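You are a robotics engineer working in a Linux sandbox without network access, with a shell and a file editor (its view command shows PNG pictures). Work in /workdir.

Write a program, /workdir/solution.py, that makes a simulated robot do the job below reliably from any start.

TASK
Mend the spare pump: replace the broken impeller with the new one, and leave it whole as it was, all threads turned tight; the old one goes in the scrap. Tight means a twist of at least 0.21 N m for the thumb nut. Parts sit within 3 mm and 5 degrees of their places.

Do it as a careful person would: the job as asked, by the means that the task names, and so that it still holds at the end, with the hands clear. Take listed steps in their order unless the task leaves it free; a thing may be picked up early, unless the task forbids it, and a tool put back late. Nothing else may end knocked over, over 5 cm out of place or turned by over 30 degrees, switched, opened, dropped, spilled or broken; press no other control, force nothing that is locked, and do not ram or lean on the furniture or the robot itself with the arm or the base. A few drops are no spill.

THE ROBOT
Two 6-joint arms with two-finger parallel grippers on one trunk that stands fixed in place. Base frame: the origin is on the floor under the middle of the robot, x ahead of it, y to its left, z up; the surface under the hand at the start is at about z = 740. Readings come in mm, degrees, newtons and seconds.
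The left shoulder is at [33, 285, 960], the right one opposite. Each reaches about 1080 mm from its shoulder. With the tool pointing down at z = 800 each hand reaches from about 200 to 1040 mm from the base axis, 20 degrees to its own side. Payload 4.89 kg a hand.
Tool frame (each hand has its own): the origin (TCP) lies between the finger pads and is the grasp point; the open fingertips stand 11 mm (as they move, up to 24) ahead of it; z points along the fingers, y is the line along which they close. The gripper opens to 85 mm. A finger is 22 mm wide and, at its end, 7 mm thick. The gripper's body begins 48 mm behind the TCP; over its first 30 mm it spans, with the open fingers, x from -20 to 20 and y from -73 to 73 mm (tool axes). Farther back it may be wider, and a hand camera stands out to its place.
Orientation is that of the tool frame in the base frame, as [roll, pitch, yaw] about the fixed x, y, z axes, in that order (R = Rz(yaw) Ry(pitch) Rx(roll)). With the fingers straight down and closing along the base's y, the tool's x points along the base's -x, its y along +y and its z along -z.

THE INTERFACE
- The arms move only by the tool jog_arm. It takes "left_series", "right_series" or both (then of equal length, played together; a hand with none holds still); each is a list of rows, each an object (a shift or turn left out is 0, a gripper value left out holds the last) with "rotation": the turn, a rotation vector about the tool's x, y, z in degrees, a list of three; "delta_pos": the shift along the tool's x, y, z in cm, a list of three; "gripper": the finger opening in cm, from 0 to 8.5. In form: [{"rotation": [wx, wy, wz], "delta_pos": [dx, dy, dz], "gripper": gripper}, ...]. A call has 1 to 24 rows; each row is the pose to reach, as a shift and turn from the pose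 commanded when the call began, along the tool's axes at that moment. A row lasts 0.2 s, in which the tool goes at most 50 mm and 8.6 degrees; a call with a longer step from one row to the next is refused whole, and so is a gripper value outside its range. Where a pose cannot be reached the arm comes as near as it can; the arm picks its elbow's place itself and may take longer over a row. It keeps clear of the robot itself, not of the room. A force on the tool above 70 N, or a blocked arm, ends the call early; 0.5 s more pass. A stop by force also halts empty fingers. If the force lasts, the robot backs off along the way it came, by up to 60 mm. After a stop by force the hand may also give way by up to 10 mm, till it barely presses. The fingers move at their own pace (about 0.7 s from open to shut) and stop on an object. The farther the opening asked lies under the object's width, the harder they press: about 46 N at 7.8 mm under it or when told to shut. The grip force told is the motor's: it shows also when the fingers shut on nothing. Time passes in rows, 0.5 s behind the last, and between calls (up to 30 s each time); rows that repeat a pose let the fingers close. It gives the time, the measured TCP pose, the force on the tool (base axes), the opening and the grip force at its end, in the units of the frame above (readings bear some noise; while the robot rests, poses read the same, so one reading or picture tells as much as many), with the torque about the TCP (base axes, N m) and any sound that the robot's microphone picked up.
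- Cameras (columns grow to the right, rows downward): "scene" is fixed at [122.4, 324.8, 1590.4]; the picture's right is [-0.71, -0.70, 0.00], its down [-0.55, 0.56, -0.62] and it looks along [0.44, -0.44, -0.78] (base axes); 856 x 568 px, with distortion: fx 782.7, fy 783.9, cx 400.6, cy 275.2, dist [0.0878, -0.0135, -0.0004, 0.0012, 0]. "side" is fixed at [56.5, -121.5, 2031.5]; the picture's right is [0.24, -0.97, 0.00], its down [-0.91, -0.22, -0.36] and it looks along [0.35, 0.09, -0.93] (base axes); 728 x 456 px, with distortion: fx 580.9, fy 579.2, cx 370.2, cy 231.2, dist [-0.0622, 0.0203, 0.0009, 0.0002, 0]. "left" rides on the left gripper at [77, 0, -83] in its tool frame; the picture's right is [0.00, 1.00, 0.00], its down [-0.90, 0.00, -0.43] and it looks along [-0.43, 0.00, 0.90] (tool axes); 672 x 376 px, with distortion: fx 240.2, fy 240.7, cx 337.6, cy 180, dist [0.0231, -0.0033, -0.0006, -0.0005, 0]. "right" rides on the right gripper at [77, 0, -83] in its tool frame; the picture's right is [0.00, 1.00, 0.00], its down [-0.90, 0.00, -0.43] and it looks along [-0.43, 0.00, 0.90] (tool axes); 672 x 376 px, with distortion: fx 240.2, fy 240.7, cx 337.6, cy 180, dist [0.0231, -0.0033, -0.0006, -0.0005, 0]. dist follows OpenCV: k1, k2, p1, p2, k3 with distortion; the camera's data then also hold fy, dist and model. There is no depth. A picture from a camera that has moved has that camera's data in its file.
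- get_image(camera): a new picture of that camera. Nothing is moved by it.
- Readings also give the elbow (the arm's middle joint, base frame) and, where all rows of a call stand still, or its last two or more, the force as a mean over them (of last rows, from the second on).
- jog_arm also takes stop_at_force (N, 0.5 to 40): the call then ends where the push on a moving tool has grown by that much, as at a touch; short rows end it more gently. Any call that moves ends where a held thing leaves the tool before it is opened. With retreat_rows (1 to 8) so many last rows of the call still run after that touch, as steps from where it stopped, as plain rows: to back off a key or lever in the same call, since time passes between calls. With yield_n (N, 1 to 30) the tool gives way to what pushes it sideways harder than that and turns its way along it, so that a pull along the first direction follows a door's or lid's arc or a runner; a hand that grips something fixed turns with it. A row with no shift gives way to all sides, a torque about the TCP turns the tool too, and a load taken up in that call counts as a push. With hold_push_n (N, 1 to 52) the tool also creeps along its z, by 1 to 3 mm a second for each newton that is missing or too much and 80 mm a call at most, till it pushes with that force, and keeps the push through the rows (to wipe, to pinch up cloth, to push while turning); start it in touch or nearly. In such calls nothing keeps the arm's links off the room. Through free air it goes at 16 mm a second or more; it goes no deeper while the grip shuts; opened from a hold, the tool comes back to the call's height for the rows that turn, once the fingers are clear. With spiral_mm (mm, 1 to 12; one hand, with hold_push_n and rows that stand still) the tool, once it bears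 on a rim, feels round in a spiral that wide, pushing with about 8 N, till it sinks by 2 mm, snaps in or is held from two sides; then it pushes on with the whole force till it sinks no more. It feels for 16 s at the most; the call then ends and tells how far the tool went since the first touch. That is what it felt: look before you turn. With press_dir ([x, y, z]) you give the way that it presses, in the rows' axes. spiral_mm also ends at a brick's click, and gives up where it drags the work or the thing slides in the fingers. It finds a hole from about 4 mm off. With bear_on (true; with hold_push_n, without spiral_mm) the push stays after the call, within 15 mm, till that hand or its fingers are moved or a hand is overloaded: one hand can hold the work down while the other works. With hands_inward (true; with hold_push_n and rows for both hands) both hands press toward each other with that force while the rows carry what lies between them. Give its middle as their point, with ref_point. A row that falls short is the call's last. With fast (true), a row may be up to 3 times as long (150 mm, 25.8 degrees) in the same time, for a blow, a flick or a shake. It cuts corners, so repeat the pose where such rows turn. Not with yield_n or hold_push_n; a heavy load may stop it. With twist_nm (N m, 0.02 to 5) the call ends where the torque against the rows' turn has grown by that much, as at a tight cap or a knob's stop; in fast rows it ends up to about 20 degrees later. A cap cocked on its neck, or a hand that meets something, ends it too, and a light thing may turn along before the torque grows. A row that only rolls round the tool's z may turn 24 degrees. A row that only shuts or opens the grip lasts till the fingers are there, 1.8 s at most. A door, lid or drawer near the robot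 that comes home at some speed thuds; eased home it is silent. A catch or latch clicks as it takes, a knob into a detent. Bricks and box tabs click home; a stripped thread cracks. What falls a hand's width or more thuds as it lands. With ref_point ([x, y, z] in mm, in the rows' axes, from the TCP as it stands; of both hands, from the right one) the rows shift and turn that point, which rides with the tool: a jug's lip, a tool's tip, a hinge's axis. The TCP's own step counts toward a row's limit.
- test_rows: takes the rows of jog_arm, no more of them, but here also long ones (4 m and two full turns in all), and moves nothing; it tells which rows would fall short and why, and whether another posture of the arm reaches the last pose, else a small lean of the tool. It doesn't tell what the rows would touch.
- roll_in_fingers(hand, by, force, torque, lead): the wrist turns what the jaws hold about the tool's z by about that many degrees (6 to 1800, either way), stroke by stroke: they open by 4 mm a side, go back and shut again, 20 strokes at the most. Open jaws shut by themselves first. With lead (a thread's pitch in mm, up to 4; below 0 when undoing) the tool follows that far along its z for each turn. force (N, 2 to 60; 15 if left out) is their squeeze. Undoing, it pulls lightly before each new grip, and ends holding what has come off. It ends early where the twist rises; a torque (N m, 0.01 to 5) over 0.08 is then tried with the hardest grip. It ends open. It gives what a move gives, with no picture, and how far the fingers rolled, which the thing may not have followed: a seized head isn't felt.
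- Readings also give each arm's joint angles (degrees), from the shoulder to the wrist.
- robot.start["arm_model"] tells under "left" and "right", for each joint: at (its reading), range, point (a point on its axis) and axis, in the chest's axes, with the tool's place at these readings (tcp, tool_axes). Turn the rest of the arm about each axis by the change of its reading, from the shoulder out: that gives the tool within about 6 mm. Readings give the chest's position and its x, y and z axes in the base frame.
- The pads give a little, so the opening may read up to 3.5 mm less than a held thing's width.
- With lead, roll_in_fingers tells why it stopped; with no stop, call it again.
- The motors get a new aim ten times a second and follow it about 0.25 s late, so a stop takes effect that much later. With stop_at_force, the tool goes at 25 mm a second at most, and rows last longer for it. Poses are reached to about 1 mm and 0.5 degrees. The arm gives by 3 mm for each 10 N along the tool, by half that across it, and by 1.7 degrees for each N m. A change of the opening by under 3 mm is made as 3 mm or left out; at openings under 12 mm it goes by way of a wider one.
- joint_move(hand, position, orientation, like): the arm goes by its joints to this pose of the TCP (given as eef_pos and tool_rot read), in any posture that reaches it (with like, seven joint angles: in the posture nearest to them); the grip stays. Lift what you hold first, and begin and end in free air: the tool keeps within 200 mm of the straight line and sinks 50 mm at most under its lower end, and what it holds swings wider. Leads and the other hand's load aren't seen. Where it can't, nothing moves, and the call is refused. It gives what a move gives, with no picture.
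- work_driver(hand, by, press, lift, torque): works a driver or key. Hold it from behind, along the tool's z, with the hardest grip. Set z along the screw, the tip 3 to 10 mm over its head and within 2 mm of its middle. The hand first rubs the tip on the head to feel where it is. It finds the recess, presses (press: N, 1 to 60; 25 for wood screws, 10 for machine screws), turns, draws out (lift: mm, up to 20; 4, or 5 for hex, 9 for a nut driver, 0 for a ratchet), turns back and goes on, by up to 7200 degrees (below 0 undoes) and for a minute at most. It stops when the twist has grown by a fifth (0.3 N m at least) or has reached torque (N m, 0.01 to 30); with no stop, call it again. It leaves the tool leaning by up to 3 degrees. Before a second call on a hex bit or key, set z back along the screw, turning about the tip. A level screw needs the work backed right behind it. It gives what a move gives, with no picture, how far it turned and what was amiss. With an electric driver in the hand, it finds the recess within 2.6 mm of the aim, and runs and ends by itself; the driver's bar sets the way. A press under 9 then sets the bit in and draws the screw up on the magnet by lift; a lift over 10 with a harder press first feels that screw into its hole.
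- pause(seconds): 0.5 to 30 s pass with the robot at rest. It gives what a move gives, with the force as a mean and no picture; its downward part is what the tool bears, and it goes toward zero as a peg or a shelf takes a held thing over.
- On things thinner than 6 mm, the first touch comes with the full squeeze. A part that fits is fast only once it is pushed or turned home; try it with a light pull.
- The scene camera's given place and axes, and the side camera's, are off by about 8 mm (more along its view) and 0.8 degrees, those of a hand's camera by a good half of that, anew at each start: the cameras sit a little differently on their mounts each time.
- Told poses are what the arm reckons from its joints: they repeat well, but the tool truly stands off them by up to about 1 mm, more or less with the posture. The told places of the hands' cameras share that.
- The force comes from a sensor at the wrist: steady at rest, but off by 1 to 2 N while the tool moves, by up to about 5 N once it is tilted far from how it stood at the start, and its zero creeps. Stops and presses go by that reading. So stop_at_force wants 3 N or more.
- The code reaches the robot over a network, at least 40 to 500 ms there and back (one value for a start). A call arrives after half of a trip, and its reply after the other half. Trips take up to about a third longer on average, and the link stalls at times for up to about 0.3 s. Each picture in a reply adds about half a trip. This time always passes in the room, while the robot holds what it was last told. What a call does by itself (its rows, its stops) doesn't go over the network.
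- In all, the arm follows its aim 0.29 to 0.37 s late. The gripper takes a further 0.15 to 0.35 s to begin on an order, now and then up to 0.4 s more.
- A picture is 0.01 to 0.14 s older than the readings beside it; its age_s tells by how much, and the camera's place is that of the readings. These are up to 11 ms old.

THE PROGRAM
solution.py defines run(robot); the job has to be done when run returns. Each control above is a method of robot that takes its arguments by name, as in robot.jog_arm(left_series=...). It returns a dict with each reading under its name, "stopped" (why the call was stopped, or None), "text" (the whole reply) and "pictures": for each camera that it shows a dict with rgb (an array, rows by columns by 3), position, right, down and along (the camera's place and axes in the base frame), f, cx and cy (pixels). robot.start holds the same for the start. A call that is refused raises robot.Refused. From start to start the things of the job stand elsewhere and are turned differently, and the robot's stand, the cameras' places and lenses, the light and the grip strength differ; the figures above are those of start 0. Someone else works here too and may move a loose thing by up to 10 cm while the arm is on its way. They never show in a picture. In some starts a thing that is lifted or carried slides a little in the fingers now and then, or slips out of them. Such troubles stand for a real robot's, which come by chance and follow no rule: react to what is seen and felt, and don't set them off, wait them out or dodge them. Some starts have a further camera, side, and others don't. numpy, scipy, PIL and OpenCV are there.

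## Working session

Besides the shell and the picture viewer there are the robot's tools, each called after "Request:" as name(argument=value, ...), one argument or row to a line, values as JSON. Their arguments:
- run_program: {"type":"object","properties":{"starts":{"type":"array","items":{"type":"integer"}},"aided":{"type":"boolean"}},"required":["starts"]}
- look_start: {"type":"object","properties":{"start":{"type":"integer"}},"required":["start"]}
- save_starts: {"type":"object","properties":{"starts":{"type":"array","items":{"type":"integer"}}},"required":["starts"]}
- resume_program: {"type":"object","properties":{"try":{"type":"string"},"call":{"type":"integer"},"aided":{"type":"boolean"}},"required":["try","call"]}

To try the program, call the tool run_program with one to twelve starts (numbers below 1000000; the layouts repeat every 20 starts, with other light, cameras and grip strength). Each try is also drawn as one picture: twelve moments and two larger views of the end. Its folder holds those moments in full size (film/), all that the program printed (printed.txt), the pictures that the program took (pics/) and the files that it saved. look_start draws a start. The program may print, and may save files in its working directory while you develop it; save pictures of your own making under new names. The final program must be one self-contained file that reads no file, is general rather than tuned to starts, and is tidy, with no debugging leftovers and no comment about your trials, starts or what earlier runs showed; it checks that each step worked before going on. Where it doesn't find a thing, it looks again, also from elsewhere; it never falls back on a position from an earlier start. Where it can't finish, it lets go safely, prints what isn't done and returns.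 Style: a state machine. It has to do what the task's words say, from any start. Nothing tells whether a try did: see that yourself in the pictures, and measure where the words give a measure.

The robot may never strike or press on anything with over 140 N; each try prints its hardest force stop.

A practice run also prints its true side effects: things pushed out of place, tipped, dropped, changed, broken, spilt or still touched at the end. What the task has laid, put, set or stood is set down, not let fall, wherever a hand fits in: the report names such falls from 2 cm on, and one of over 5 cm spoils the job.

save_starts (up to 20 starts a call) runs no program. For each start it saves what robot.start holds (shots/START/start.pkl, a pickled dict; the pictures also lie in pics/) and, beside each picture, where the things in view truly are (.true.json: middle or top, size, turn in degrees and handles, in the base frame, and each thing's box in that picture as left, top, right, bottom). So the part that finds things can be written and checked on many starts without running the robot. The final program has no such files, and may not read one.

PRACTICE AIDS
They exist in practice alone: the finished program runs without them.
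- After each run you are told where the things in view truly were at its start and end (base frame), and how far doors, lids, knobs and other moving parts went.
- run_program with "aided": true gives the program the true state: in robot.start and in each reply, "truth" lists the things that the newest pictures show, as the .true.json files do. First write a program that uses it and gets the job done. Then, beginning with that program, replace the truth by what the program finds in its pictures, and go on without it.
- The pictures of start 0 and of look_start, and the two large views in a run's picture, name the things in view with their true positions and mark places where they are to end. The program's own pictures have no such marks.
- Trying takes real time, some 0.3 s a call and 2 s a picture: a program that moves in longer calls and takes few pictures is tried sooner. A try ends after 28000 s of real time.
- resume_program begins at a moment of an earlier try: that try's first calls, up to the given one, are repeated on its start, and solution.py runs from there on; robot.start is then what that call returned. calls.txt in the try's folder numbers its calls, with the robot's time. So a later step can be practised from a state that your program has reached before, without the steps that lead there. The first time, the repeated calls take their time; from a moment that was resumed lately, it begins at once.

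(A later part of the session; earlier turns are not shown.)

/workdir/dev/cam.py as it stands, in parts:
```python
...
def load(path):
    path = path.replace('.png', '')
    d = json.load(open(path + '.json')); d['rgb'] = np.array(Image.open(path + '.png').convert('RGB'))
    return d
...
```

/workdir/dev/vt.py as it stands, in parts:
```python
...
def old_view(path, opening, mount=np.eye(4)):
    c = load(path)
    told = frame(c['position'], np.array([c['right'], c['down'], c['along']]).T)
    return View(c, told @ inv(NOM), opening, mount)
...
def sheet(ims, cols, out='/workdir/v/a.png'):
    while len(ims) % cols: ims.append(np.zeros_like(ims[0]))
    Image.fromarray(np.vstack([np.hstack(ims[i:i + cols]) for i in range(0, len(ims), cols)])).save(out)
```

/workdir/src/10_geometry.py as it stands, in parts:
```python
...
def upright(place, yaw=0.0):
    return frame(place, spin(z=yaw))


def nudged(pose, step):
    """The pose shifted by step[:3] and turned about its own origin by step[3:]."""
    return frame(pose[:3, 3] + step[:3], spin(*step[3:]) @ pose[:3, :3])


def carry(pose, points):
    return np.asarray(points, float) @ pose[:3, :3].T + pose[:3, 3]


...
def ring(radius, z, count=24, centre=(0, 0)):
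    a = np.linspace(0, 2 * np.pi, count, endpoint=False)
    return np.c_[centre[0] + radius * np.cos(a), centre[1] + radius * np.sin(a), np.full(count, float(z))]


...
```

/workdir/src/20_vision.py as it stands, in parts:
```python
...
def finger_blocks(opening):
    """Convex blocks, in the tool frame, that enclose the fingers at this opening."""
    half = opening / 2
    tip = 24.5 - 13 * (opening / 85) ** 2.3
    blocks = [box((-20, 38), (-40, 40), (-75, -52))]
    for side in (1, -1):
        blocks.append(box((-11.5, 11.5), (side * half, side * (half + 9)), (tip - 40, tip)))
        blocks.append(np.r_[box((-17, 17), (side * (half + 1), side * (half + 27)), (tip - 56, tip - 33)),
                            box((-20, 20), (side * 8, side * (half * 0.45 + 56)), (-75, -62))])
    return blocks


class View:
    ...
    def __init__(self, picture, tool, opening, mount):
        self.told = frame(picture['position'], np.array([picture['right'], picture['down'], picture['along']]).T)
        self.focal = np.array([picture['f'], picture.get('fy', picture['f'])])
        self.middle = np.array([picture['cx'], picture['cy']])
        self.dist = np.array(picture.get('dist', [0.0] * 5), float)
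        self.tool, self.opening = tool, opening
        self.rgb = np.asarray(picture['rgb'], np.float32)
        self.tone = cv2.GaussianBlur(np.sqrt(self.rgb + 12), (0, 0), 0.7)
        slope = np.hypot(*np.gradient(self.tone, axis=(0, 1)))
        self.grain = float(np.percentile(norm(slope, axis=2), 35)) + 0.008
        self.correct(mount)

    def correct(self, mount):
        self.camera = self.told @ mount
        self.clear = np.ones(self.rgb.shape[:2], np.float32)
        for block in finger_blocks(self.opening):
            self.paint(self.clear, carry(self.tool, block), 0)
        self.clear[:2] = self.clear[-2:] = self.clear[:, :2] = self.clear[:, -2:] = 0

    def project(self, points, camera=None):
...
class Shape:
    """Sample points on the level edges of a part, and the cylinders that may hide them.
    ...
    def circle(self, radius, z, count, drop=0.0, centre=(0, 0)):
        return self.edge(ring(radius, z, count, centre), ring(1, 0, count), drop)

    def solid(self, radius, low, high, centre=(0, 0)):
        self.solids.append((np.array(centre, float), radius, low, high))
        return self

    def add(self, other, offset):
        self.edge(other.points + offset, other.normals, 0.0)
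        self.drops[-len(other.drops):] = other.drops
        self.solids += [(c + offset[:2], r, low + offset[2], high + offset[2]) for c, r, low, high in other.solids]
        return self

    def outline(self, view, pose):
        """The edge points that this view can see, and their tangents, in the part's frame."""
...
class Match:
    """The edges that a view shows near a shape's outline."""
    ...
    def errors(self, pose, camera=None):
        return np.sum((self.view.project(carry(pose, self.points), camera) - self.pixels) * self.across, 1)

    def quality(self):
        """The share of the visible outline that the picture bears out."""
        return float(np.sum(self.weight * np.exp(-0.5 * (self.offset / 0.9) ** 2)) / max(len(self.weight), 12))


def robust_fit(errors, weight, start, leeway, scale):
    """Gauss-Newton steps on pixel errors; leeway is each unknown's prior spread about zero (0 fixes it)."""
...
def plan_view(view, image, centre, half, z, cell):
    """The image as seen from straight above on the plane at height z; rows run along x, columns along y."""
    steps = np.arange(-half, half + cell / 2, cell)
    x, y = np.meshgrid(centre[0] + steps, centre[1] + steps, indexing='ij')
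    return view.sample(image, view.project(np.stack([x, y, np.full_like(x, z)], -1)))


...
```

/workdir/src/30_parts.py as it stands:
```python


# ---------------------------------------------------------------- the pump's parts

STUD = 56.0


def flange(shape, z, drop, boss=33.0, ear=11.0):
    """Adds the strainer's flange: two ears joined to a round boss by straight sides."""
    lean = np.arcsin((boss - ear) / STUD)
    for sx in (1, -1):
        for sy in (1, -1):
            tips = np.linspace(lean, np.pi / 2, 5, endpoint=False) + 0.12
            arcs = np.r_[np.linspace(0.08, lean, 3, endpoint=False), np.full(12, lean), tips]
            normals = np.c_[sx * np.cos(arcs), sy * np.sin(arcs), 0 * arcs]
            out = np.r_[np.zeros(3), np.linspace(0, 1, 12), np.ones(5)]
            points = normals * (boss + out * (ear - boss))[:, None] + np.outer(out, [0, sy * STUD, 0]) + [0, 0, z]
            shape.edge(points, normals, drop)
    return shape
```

View /workdir/v/a.png

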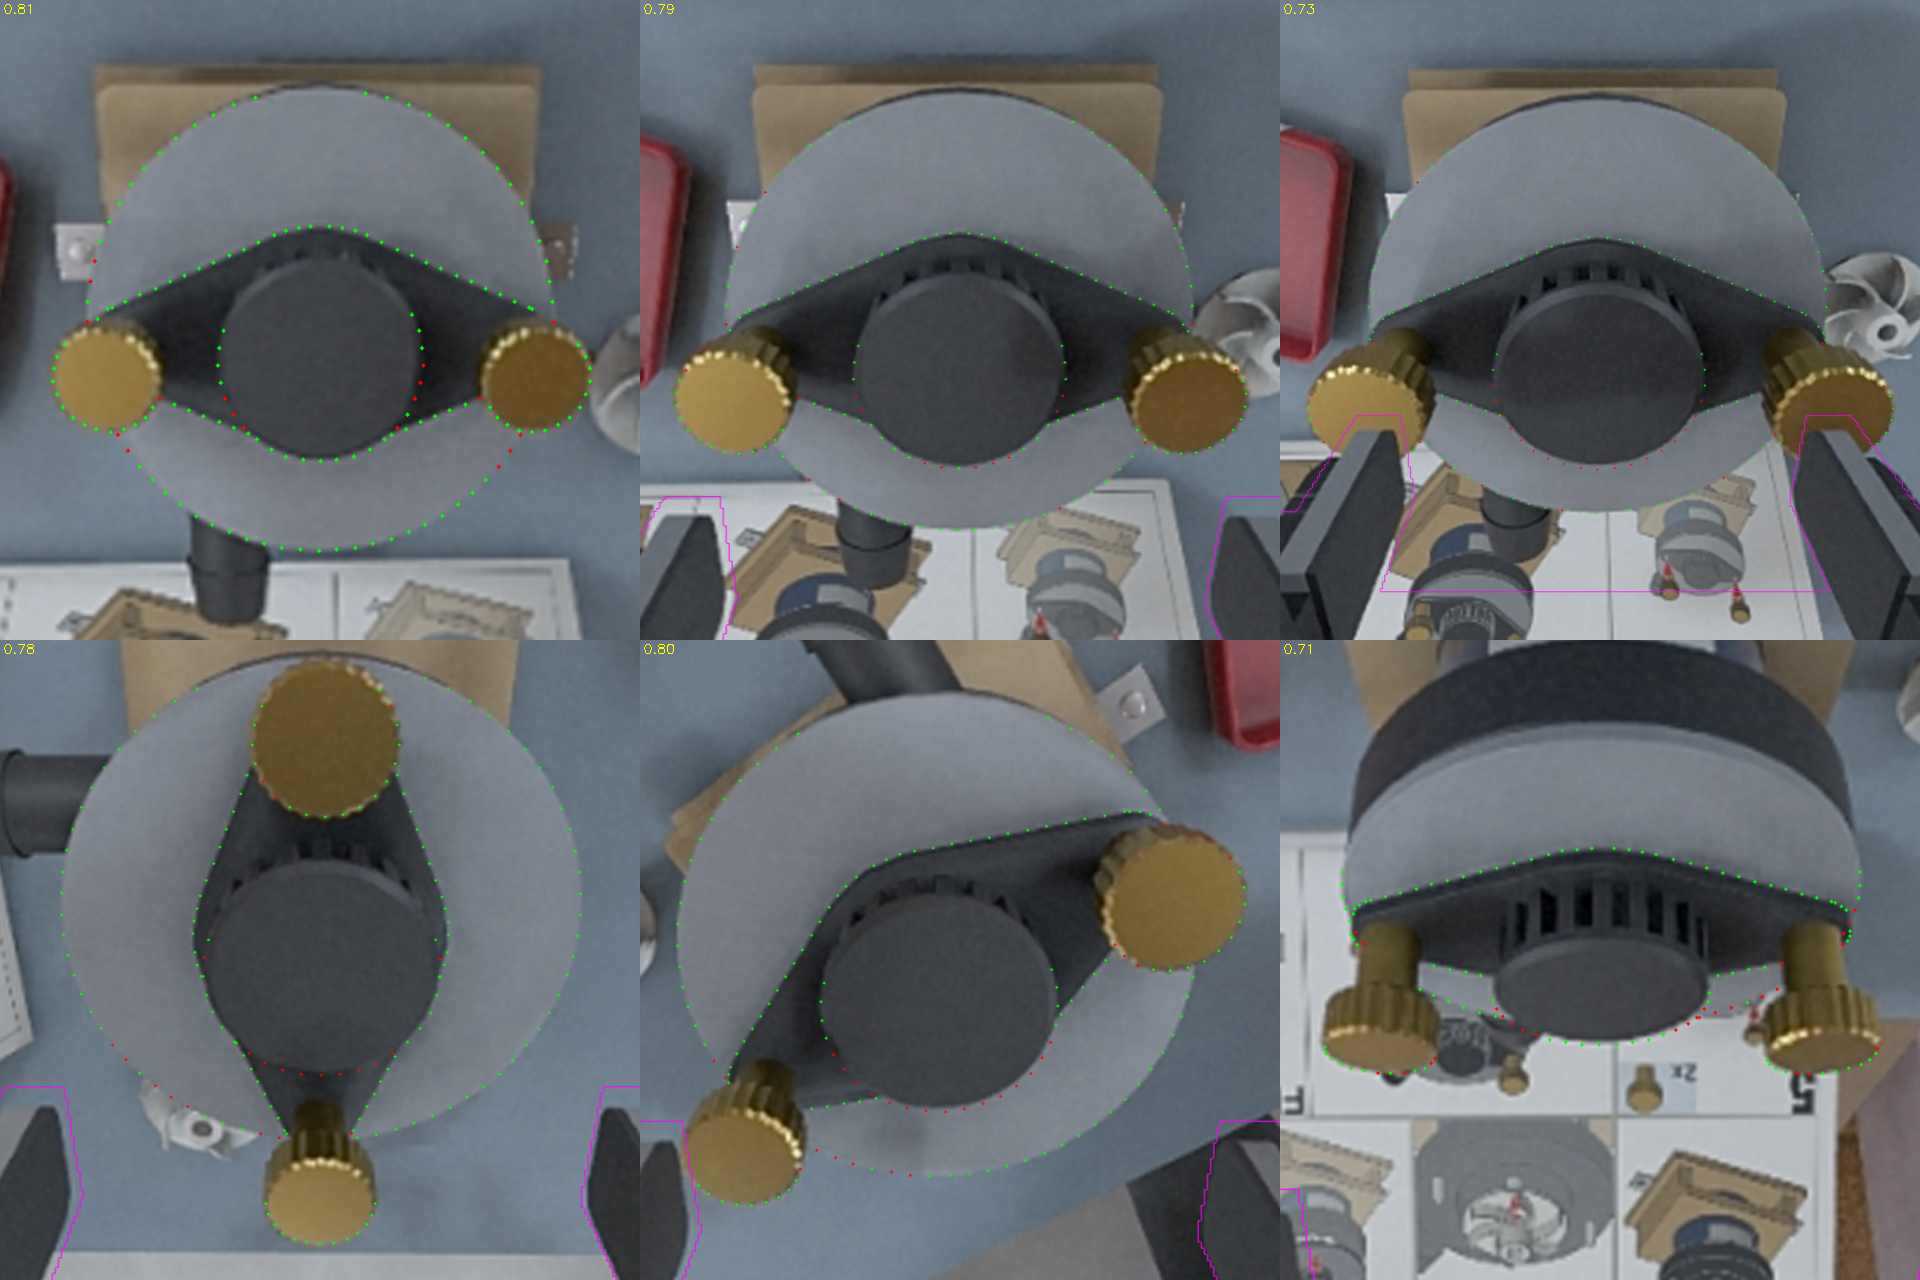

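```bash
cd /workdir; python3 - <<'EOF'
s=open('src/20_vision.py').read()
s=s.replace("cv2.GaussianBlur(np.sqrt(self.rgb + 12), (0, 0), 0.7)","cv2.GaussianBlur(self.rgb, (0, 0), 0.7)")
s=s.replace("35)) + 0.008","35)) + 0.1")
s=s.replace("box((-20, 38), (-40, 40), (-75, -52))","box((-20, 20), (-45, 45), (-75, -62))")
open('src/20_vision.py','w').write(s)
EOF
cat > dev/t2.py <<'EOF'
from vt import *
from scipy.optimize import least_squares
exec(open('src/30_parts.py').read())
def nut(d): return Shape().circle(d['nr'], d['nz'], 28, None).solid(13.5, 22, 33).solid(7.5, 0, 22)
def strainer(d):
    s = Shape().circle(d['cr'], d['cz'], 36, None).solid(27, 5, 23)
    return flange(s, d['fz'], d['fz'], d['boss'], d['ear'])
def pump(d):
    s = Shape().circle(d['rim'], 140 + d['rz'], 72, None).add(strainer(d), np.array([0, 0, 145.]))
    for y in (STUD, -STUD): s.add(nut(d), np.array([0, y, 150.]))
    return s
d = dict(nr=13.6, nz=34, cr=27.5, cz=24, fz=5, boss=33, ear=11, rim=68, rz=5)
views = [old_view(f'runs/002_start0/pics/{n}_left.png', 85, nudged(np.eye(4), np.array([-3.76, -2.44, -6.03, -0.27, -0.18, 0.1]))) for n in ('003', '006', '008', '011', '013', '030')]
P = upright([520, 10, 740]); m = np.array([-3.76, -2.44, -6.03, -0.27, -0.18, 0.1]); xy = np.zeros(3)
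def tune(build, d, keys, cases, extra=None):
    for it in range(3):
        S = build(d)
        ms = [Match(v, S, p, 2) for v, p in cases]
        for k in keys:
            num = den = 0
            S2 = build({**d, k: d[k] + .01})
            for (v, p), mm in zip(cases, ms):
                pts2 = S2.outline(v, p)[0]
                if len(pts2) != len(mm.points): continue
                j = np.sum((v.project(carry(p, pts2)) - v.project(carry(p, mm.points))) * mm.across, 1) / .01
                w = mm.weight / (1 + (mm.offset / 1.2) ** 2) ** 2
                num += np.sum(w * j * mm.offset); den += np.sum(w * j * j)
            d[k] += .6 * num / (den + 1e-6)
    return d
for it in range(8):
    d = tune(pump, d, ['nr', 'nz', 'cr', 'cz', 'boss', 'ear', 'rim'], [(v, P) for v in views])
    S = pump(d); ms = [Match(v, S, P, 1.5) for v in views]; w = np.concatenate([k.weight for k in ms])
    err = lambda x: np.concatenate([k.errors(nudged(upright([520, 10, 740]), x[6:]), k.view.told @ nudged(np.eye(4), x[:6])) for k in ms])
    x = robust_fit(err, w, np.r_[m, xy[:2], 0, 0, 0, xy[2]], [6, 6, 6, 1, 1, 1, 2, 2, 0, 0, 0, 1], 1); m = x[:6]; xy = x[[6, 7, 11]]; P = nudged(upright([520, 10, 740]), x[6:])
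    for v in views: v.correct(nudged(np.eye(4), m))
print({k: round(float(v), 2) for k, v in d.items()}, x.round(2), np.sqrt(np.average(np.minimum(err(x) ** 2, 1), weights=w)), [round(k.quality(), 2) for k in ms], views[0].grain)
M = nudged(np.eye(4), m)
from cam import ortho
ims = []
def orth(path, w, c, z, half):
    v = old_view(path, w, M); im = plan_view(v, v.rgb, c, half, z, 2 * half / 479)[:480, :480]
    im = (255 * (im / 255) ** .6).astype(np.uint8).copy()
    for r in range(5, int(half), 5): 
        o = im.copy(); cv2.circle(o, (240, 240), int(r * 240 / half), (255, 255, 0), 1); im = cv2.addWeighted(im, .85 if r % 10 else .65, o, .15 if r % 10 else .35, 0)
    ims.append(im)
orth('runs/006_start0/pics/132_left.png', 85, (520, 10), 901, 25)
orth('runs/007_start0/pics/160_left.png', 55, (690, 207 + 56), 745, 15)
orth('runs/006_start0/pics/137_left.png', 85, (520, 10 - 56), 885, 15)
orth('runs/006_start0/pics/101_left.png', 85, (520, 10 - 56), 890, 15)
orth('runs/007_start0/pics/168_left.png', 85, (520, 10), 891, 15)
orth('runs/002_start0/pics/026_left.png', 85, (575, 165), 769, 15)
orth('runs/002_start0/pics/026_left.png', 85, (575, 165), 743, 45)
orth('runs/007_start0/pics/207_left.png', 85, (520, 10), 880, 75)
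sheet(ims, 4)
EOF
python3 dev/t2.py
```

```text
{'nr': 13.82, 'nz': 34.05, 'cr': 27.38, 'cz': 23.81, 'fz': 5.0, 'boss': 32.92, 'ear': 11.18, 'rim': 68.35, 'rz': 5.0} [-3.68 -2.45 -6.57 -0.26 -0.2   0.11  0.09 -0.29  0.    0.    0.   -0.11] 0.37221632170789765 [0.82, 0.83, 0.78, 0.81, 0.82, 0.77] 1.4443530797958375
```

View /workdir/v/a.png

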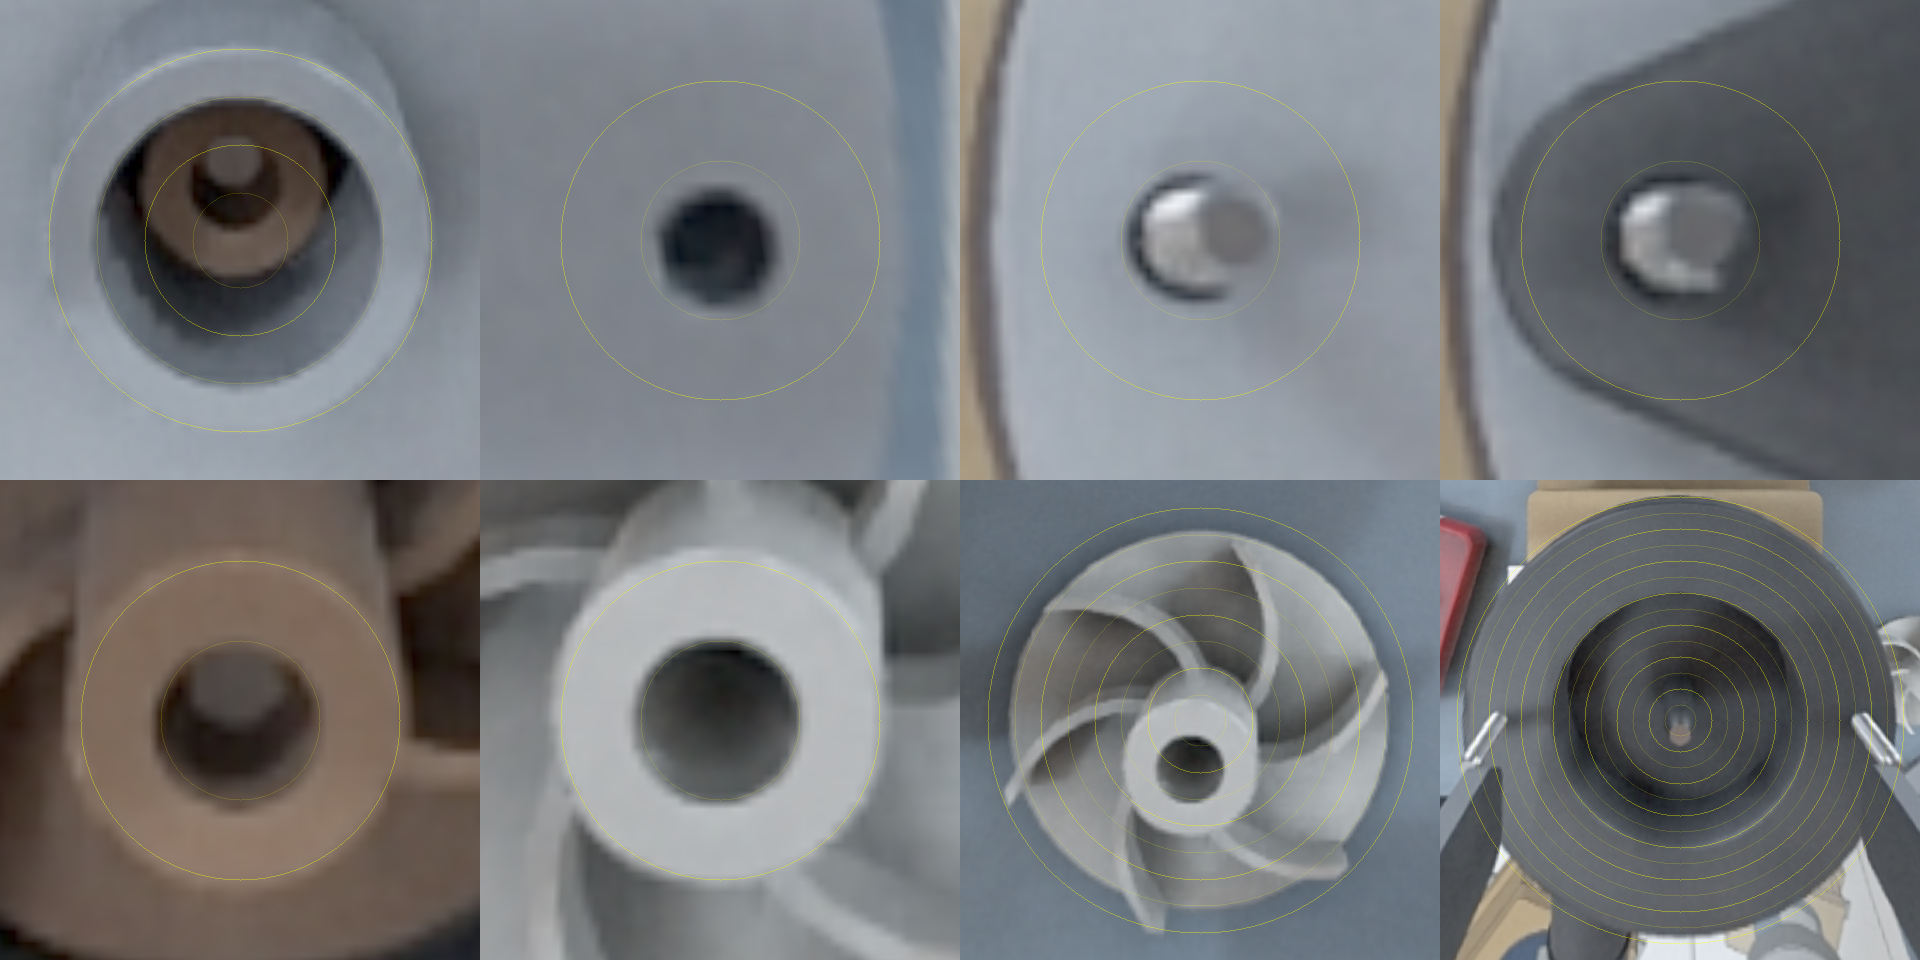

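```bash
cd /workdir; cat > dev/t3.py <<'EOF'
from vt import *
from cam import project
ims=[]
def wire(im,c,pts,col,z):
    uv=project(c,pts); h=cv2.convexHull(np.round((uv+.5)*z).astype(np.int32)); cv2.polylines(im,[h],True,col,1)
for s,cam in ((0,'side'),(0,'scene'),(2,'scene'),(5,'scene'),(9,'scene'),(13,'scene')):
    st=pickle.load(open(f'shots/{s}/start.pkl','rb')); c=st['pictures'][cam]; z=3
    im=cv2.resize((255*(c['rgb']/255)**.7).astype(np.uint8),None,fx=z,fy=z,interpolation=cv2.INTER_CUBIC)
    p=np.array(st['right_eef_pos'])
    for k in ('right','left'):
        p1=np.array(st[k+'_eef_pos'])
        wire(im,c,box((-95,-62),(-62,62),(68,100))+p1,(255,255,0),z)
        wire(im,c,np.r_[ring(48,60),ring(48,300)]+p1,(0,255,0),z)
        wire(im,c,box((-20,20),(-73,73),(20,78))+p1,(255,0,0),z)
    m=project(c,p+[0,0,100]); ims.append(cv2.resize(cv2.getRectSubPix(im,(1100,1100),tuple(float(a) for a in m*z)),(640,640),interpolation=cv2.INTER_AREA))
sheet(ims,3)
EOF
python3 dev/t3.py; ls runs/007_start0/film
```

```text
00_352s.png
01_372s.png
02_395s.png
03_395s.png
04_419s.png
05_442s.png
06_466s.png
07_491s.png
08_518s.png
09_518s.png
10_547s.png
11_562s.png
```

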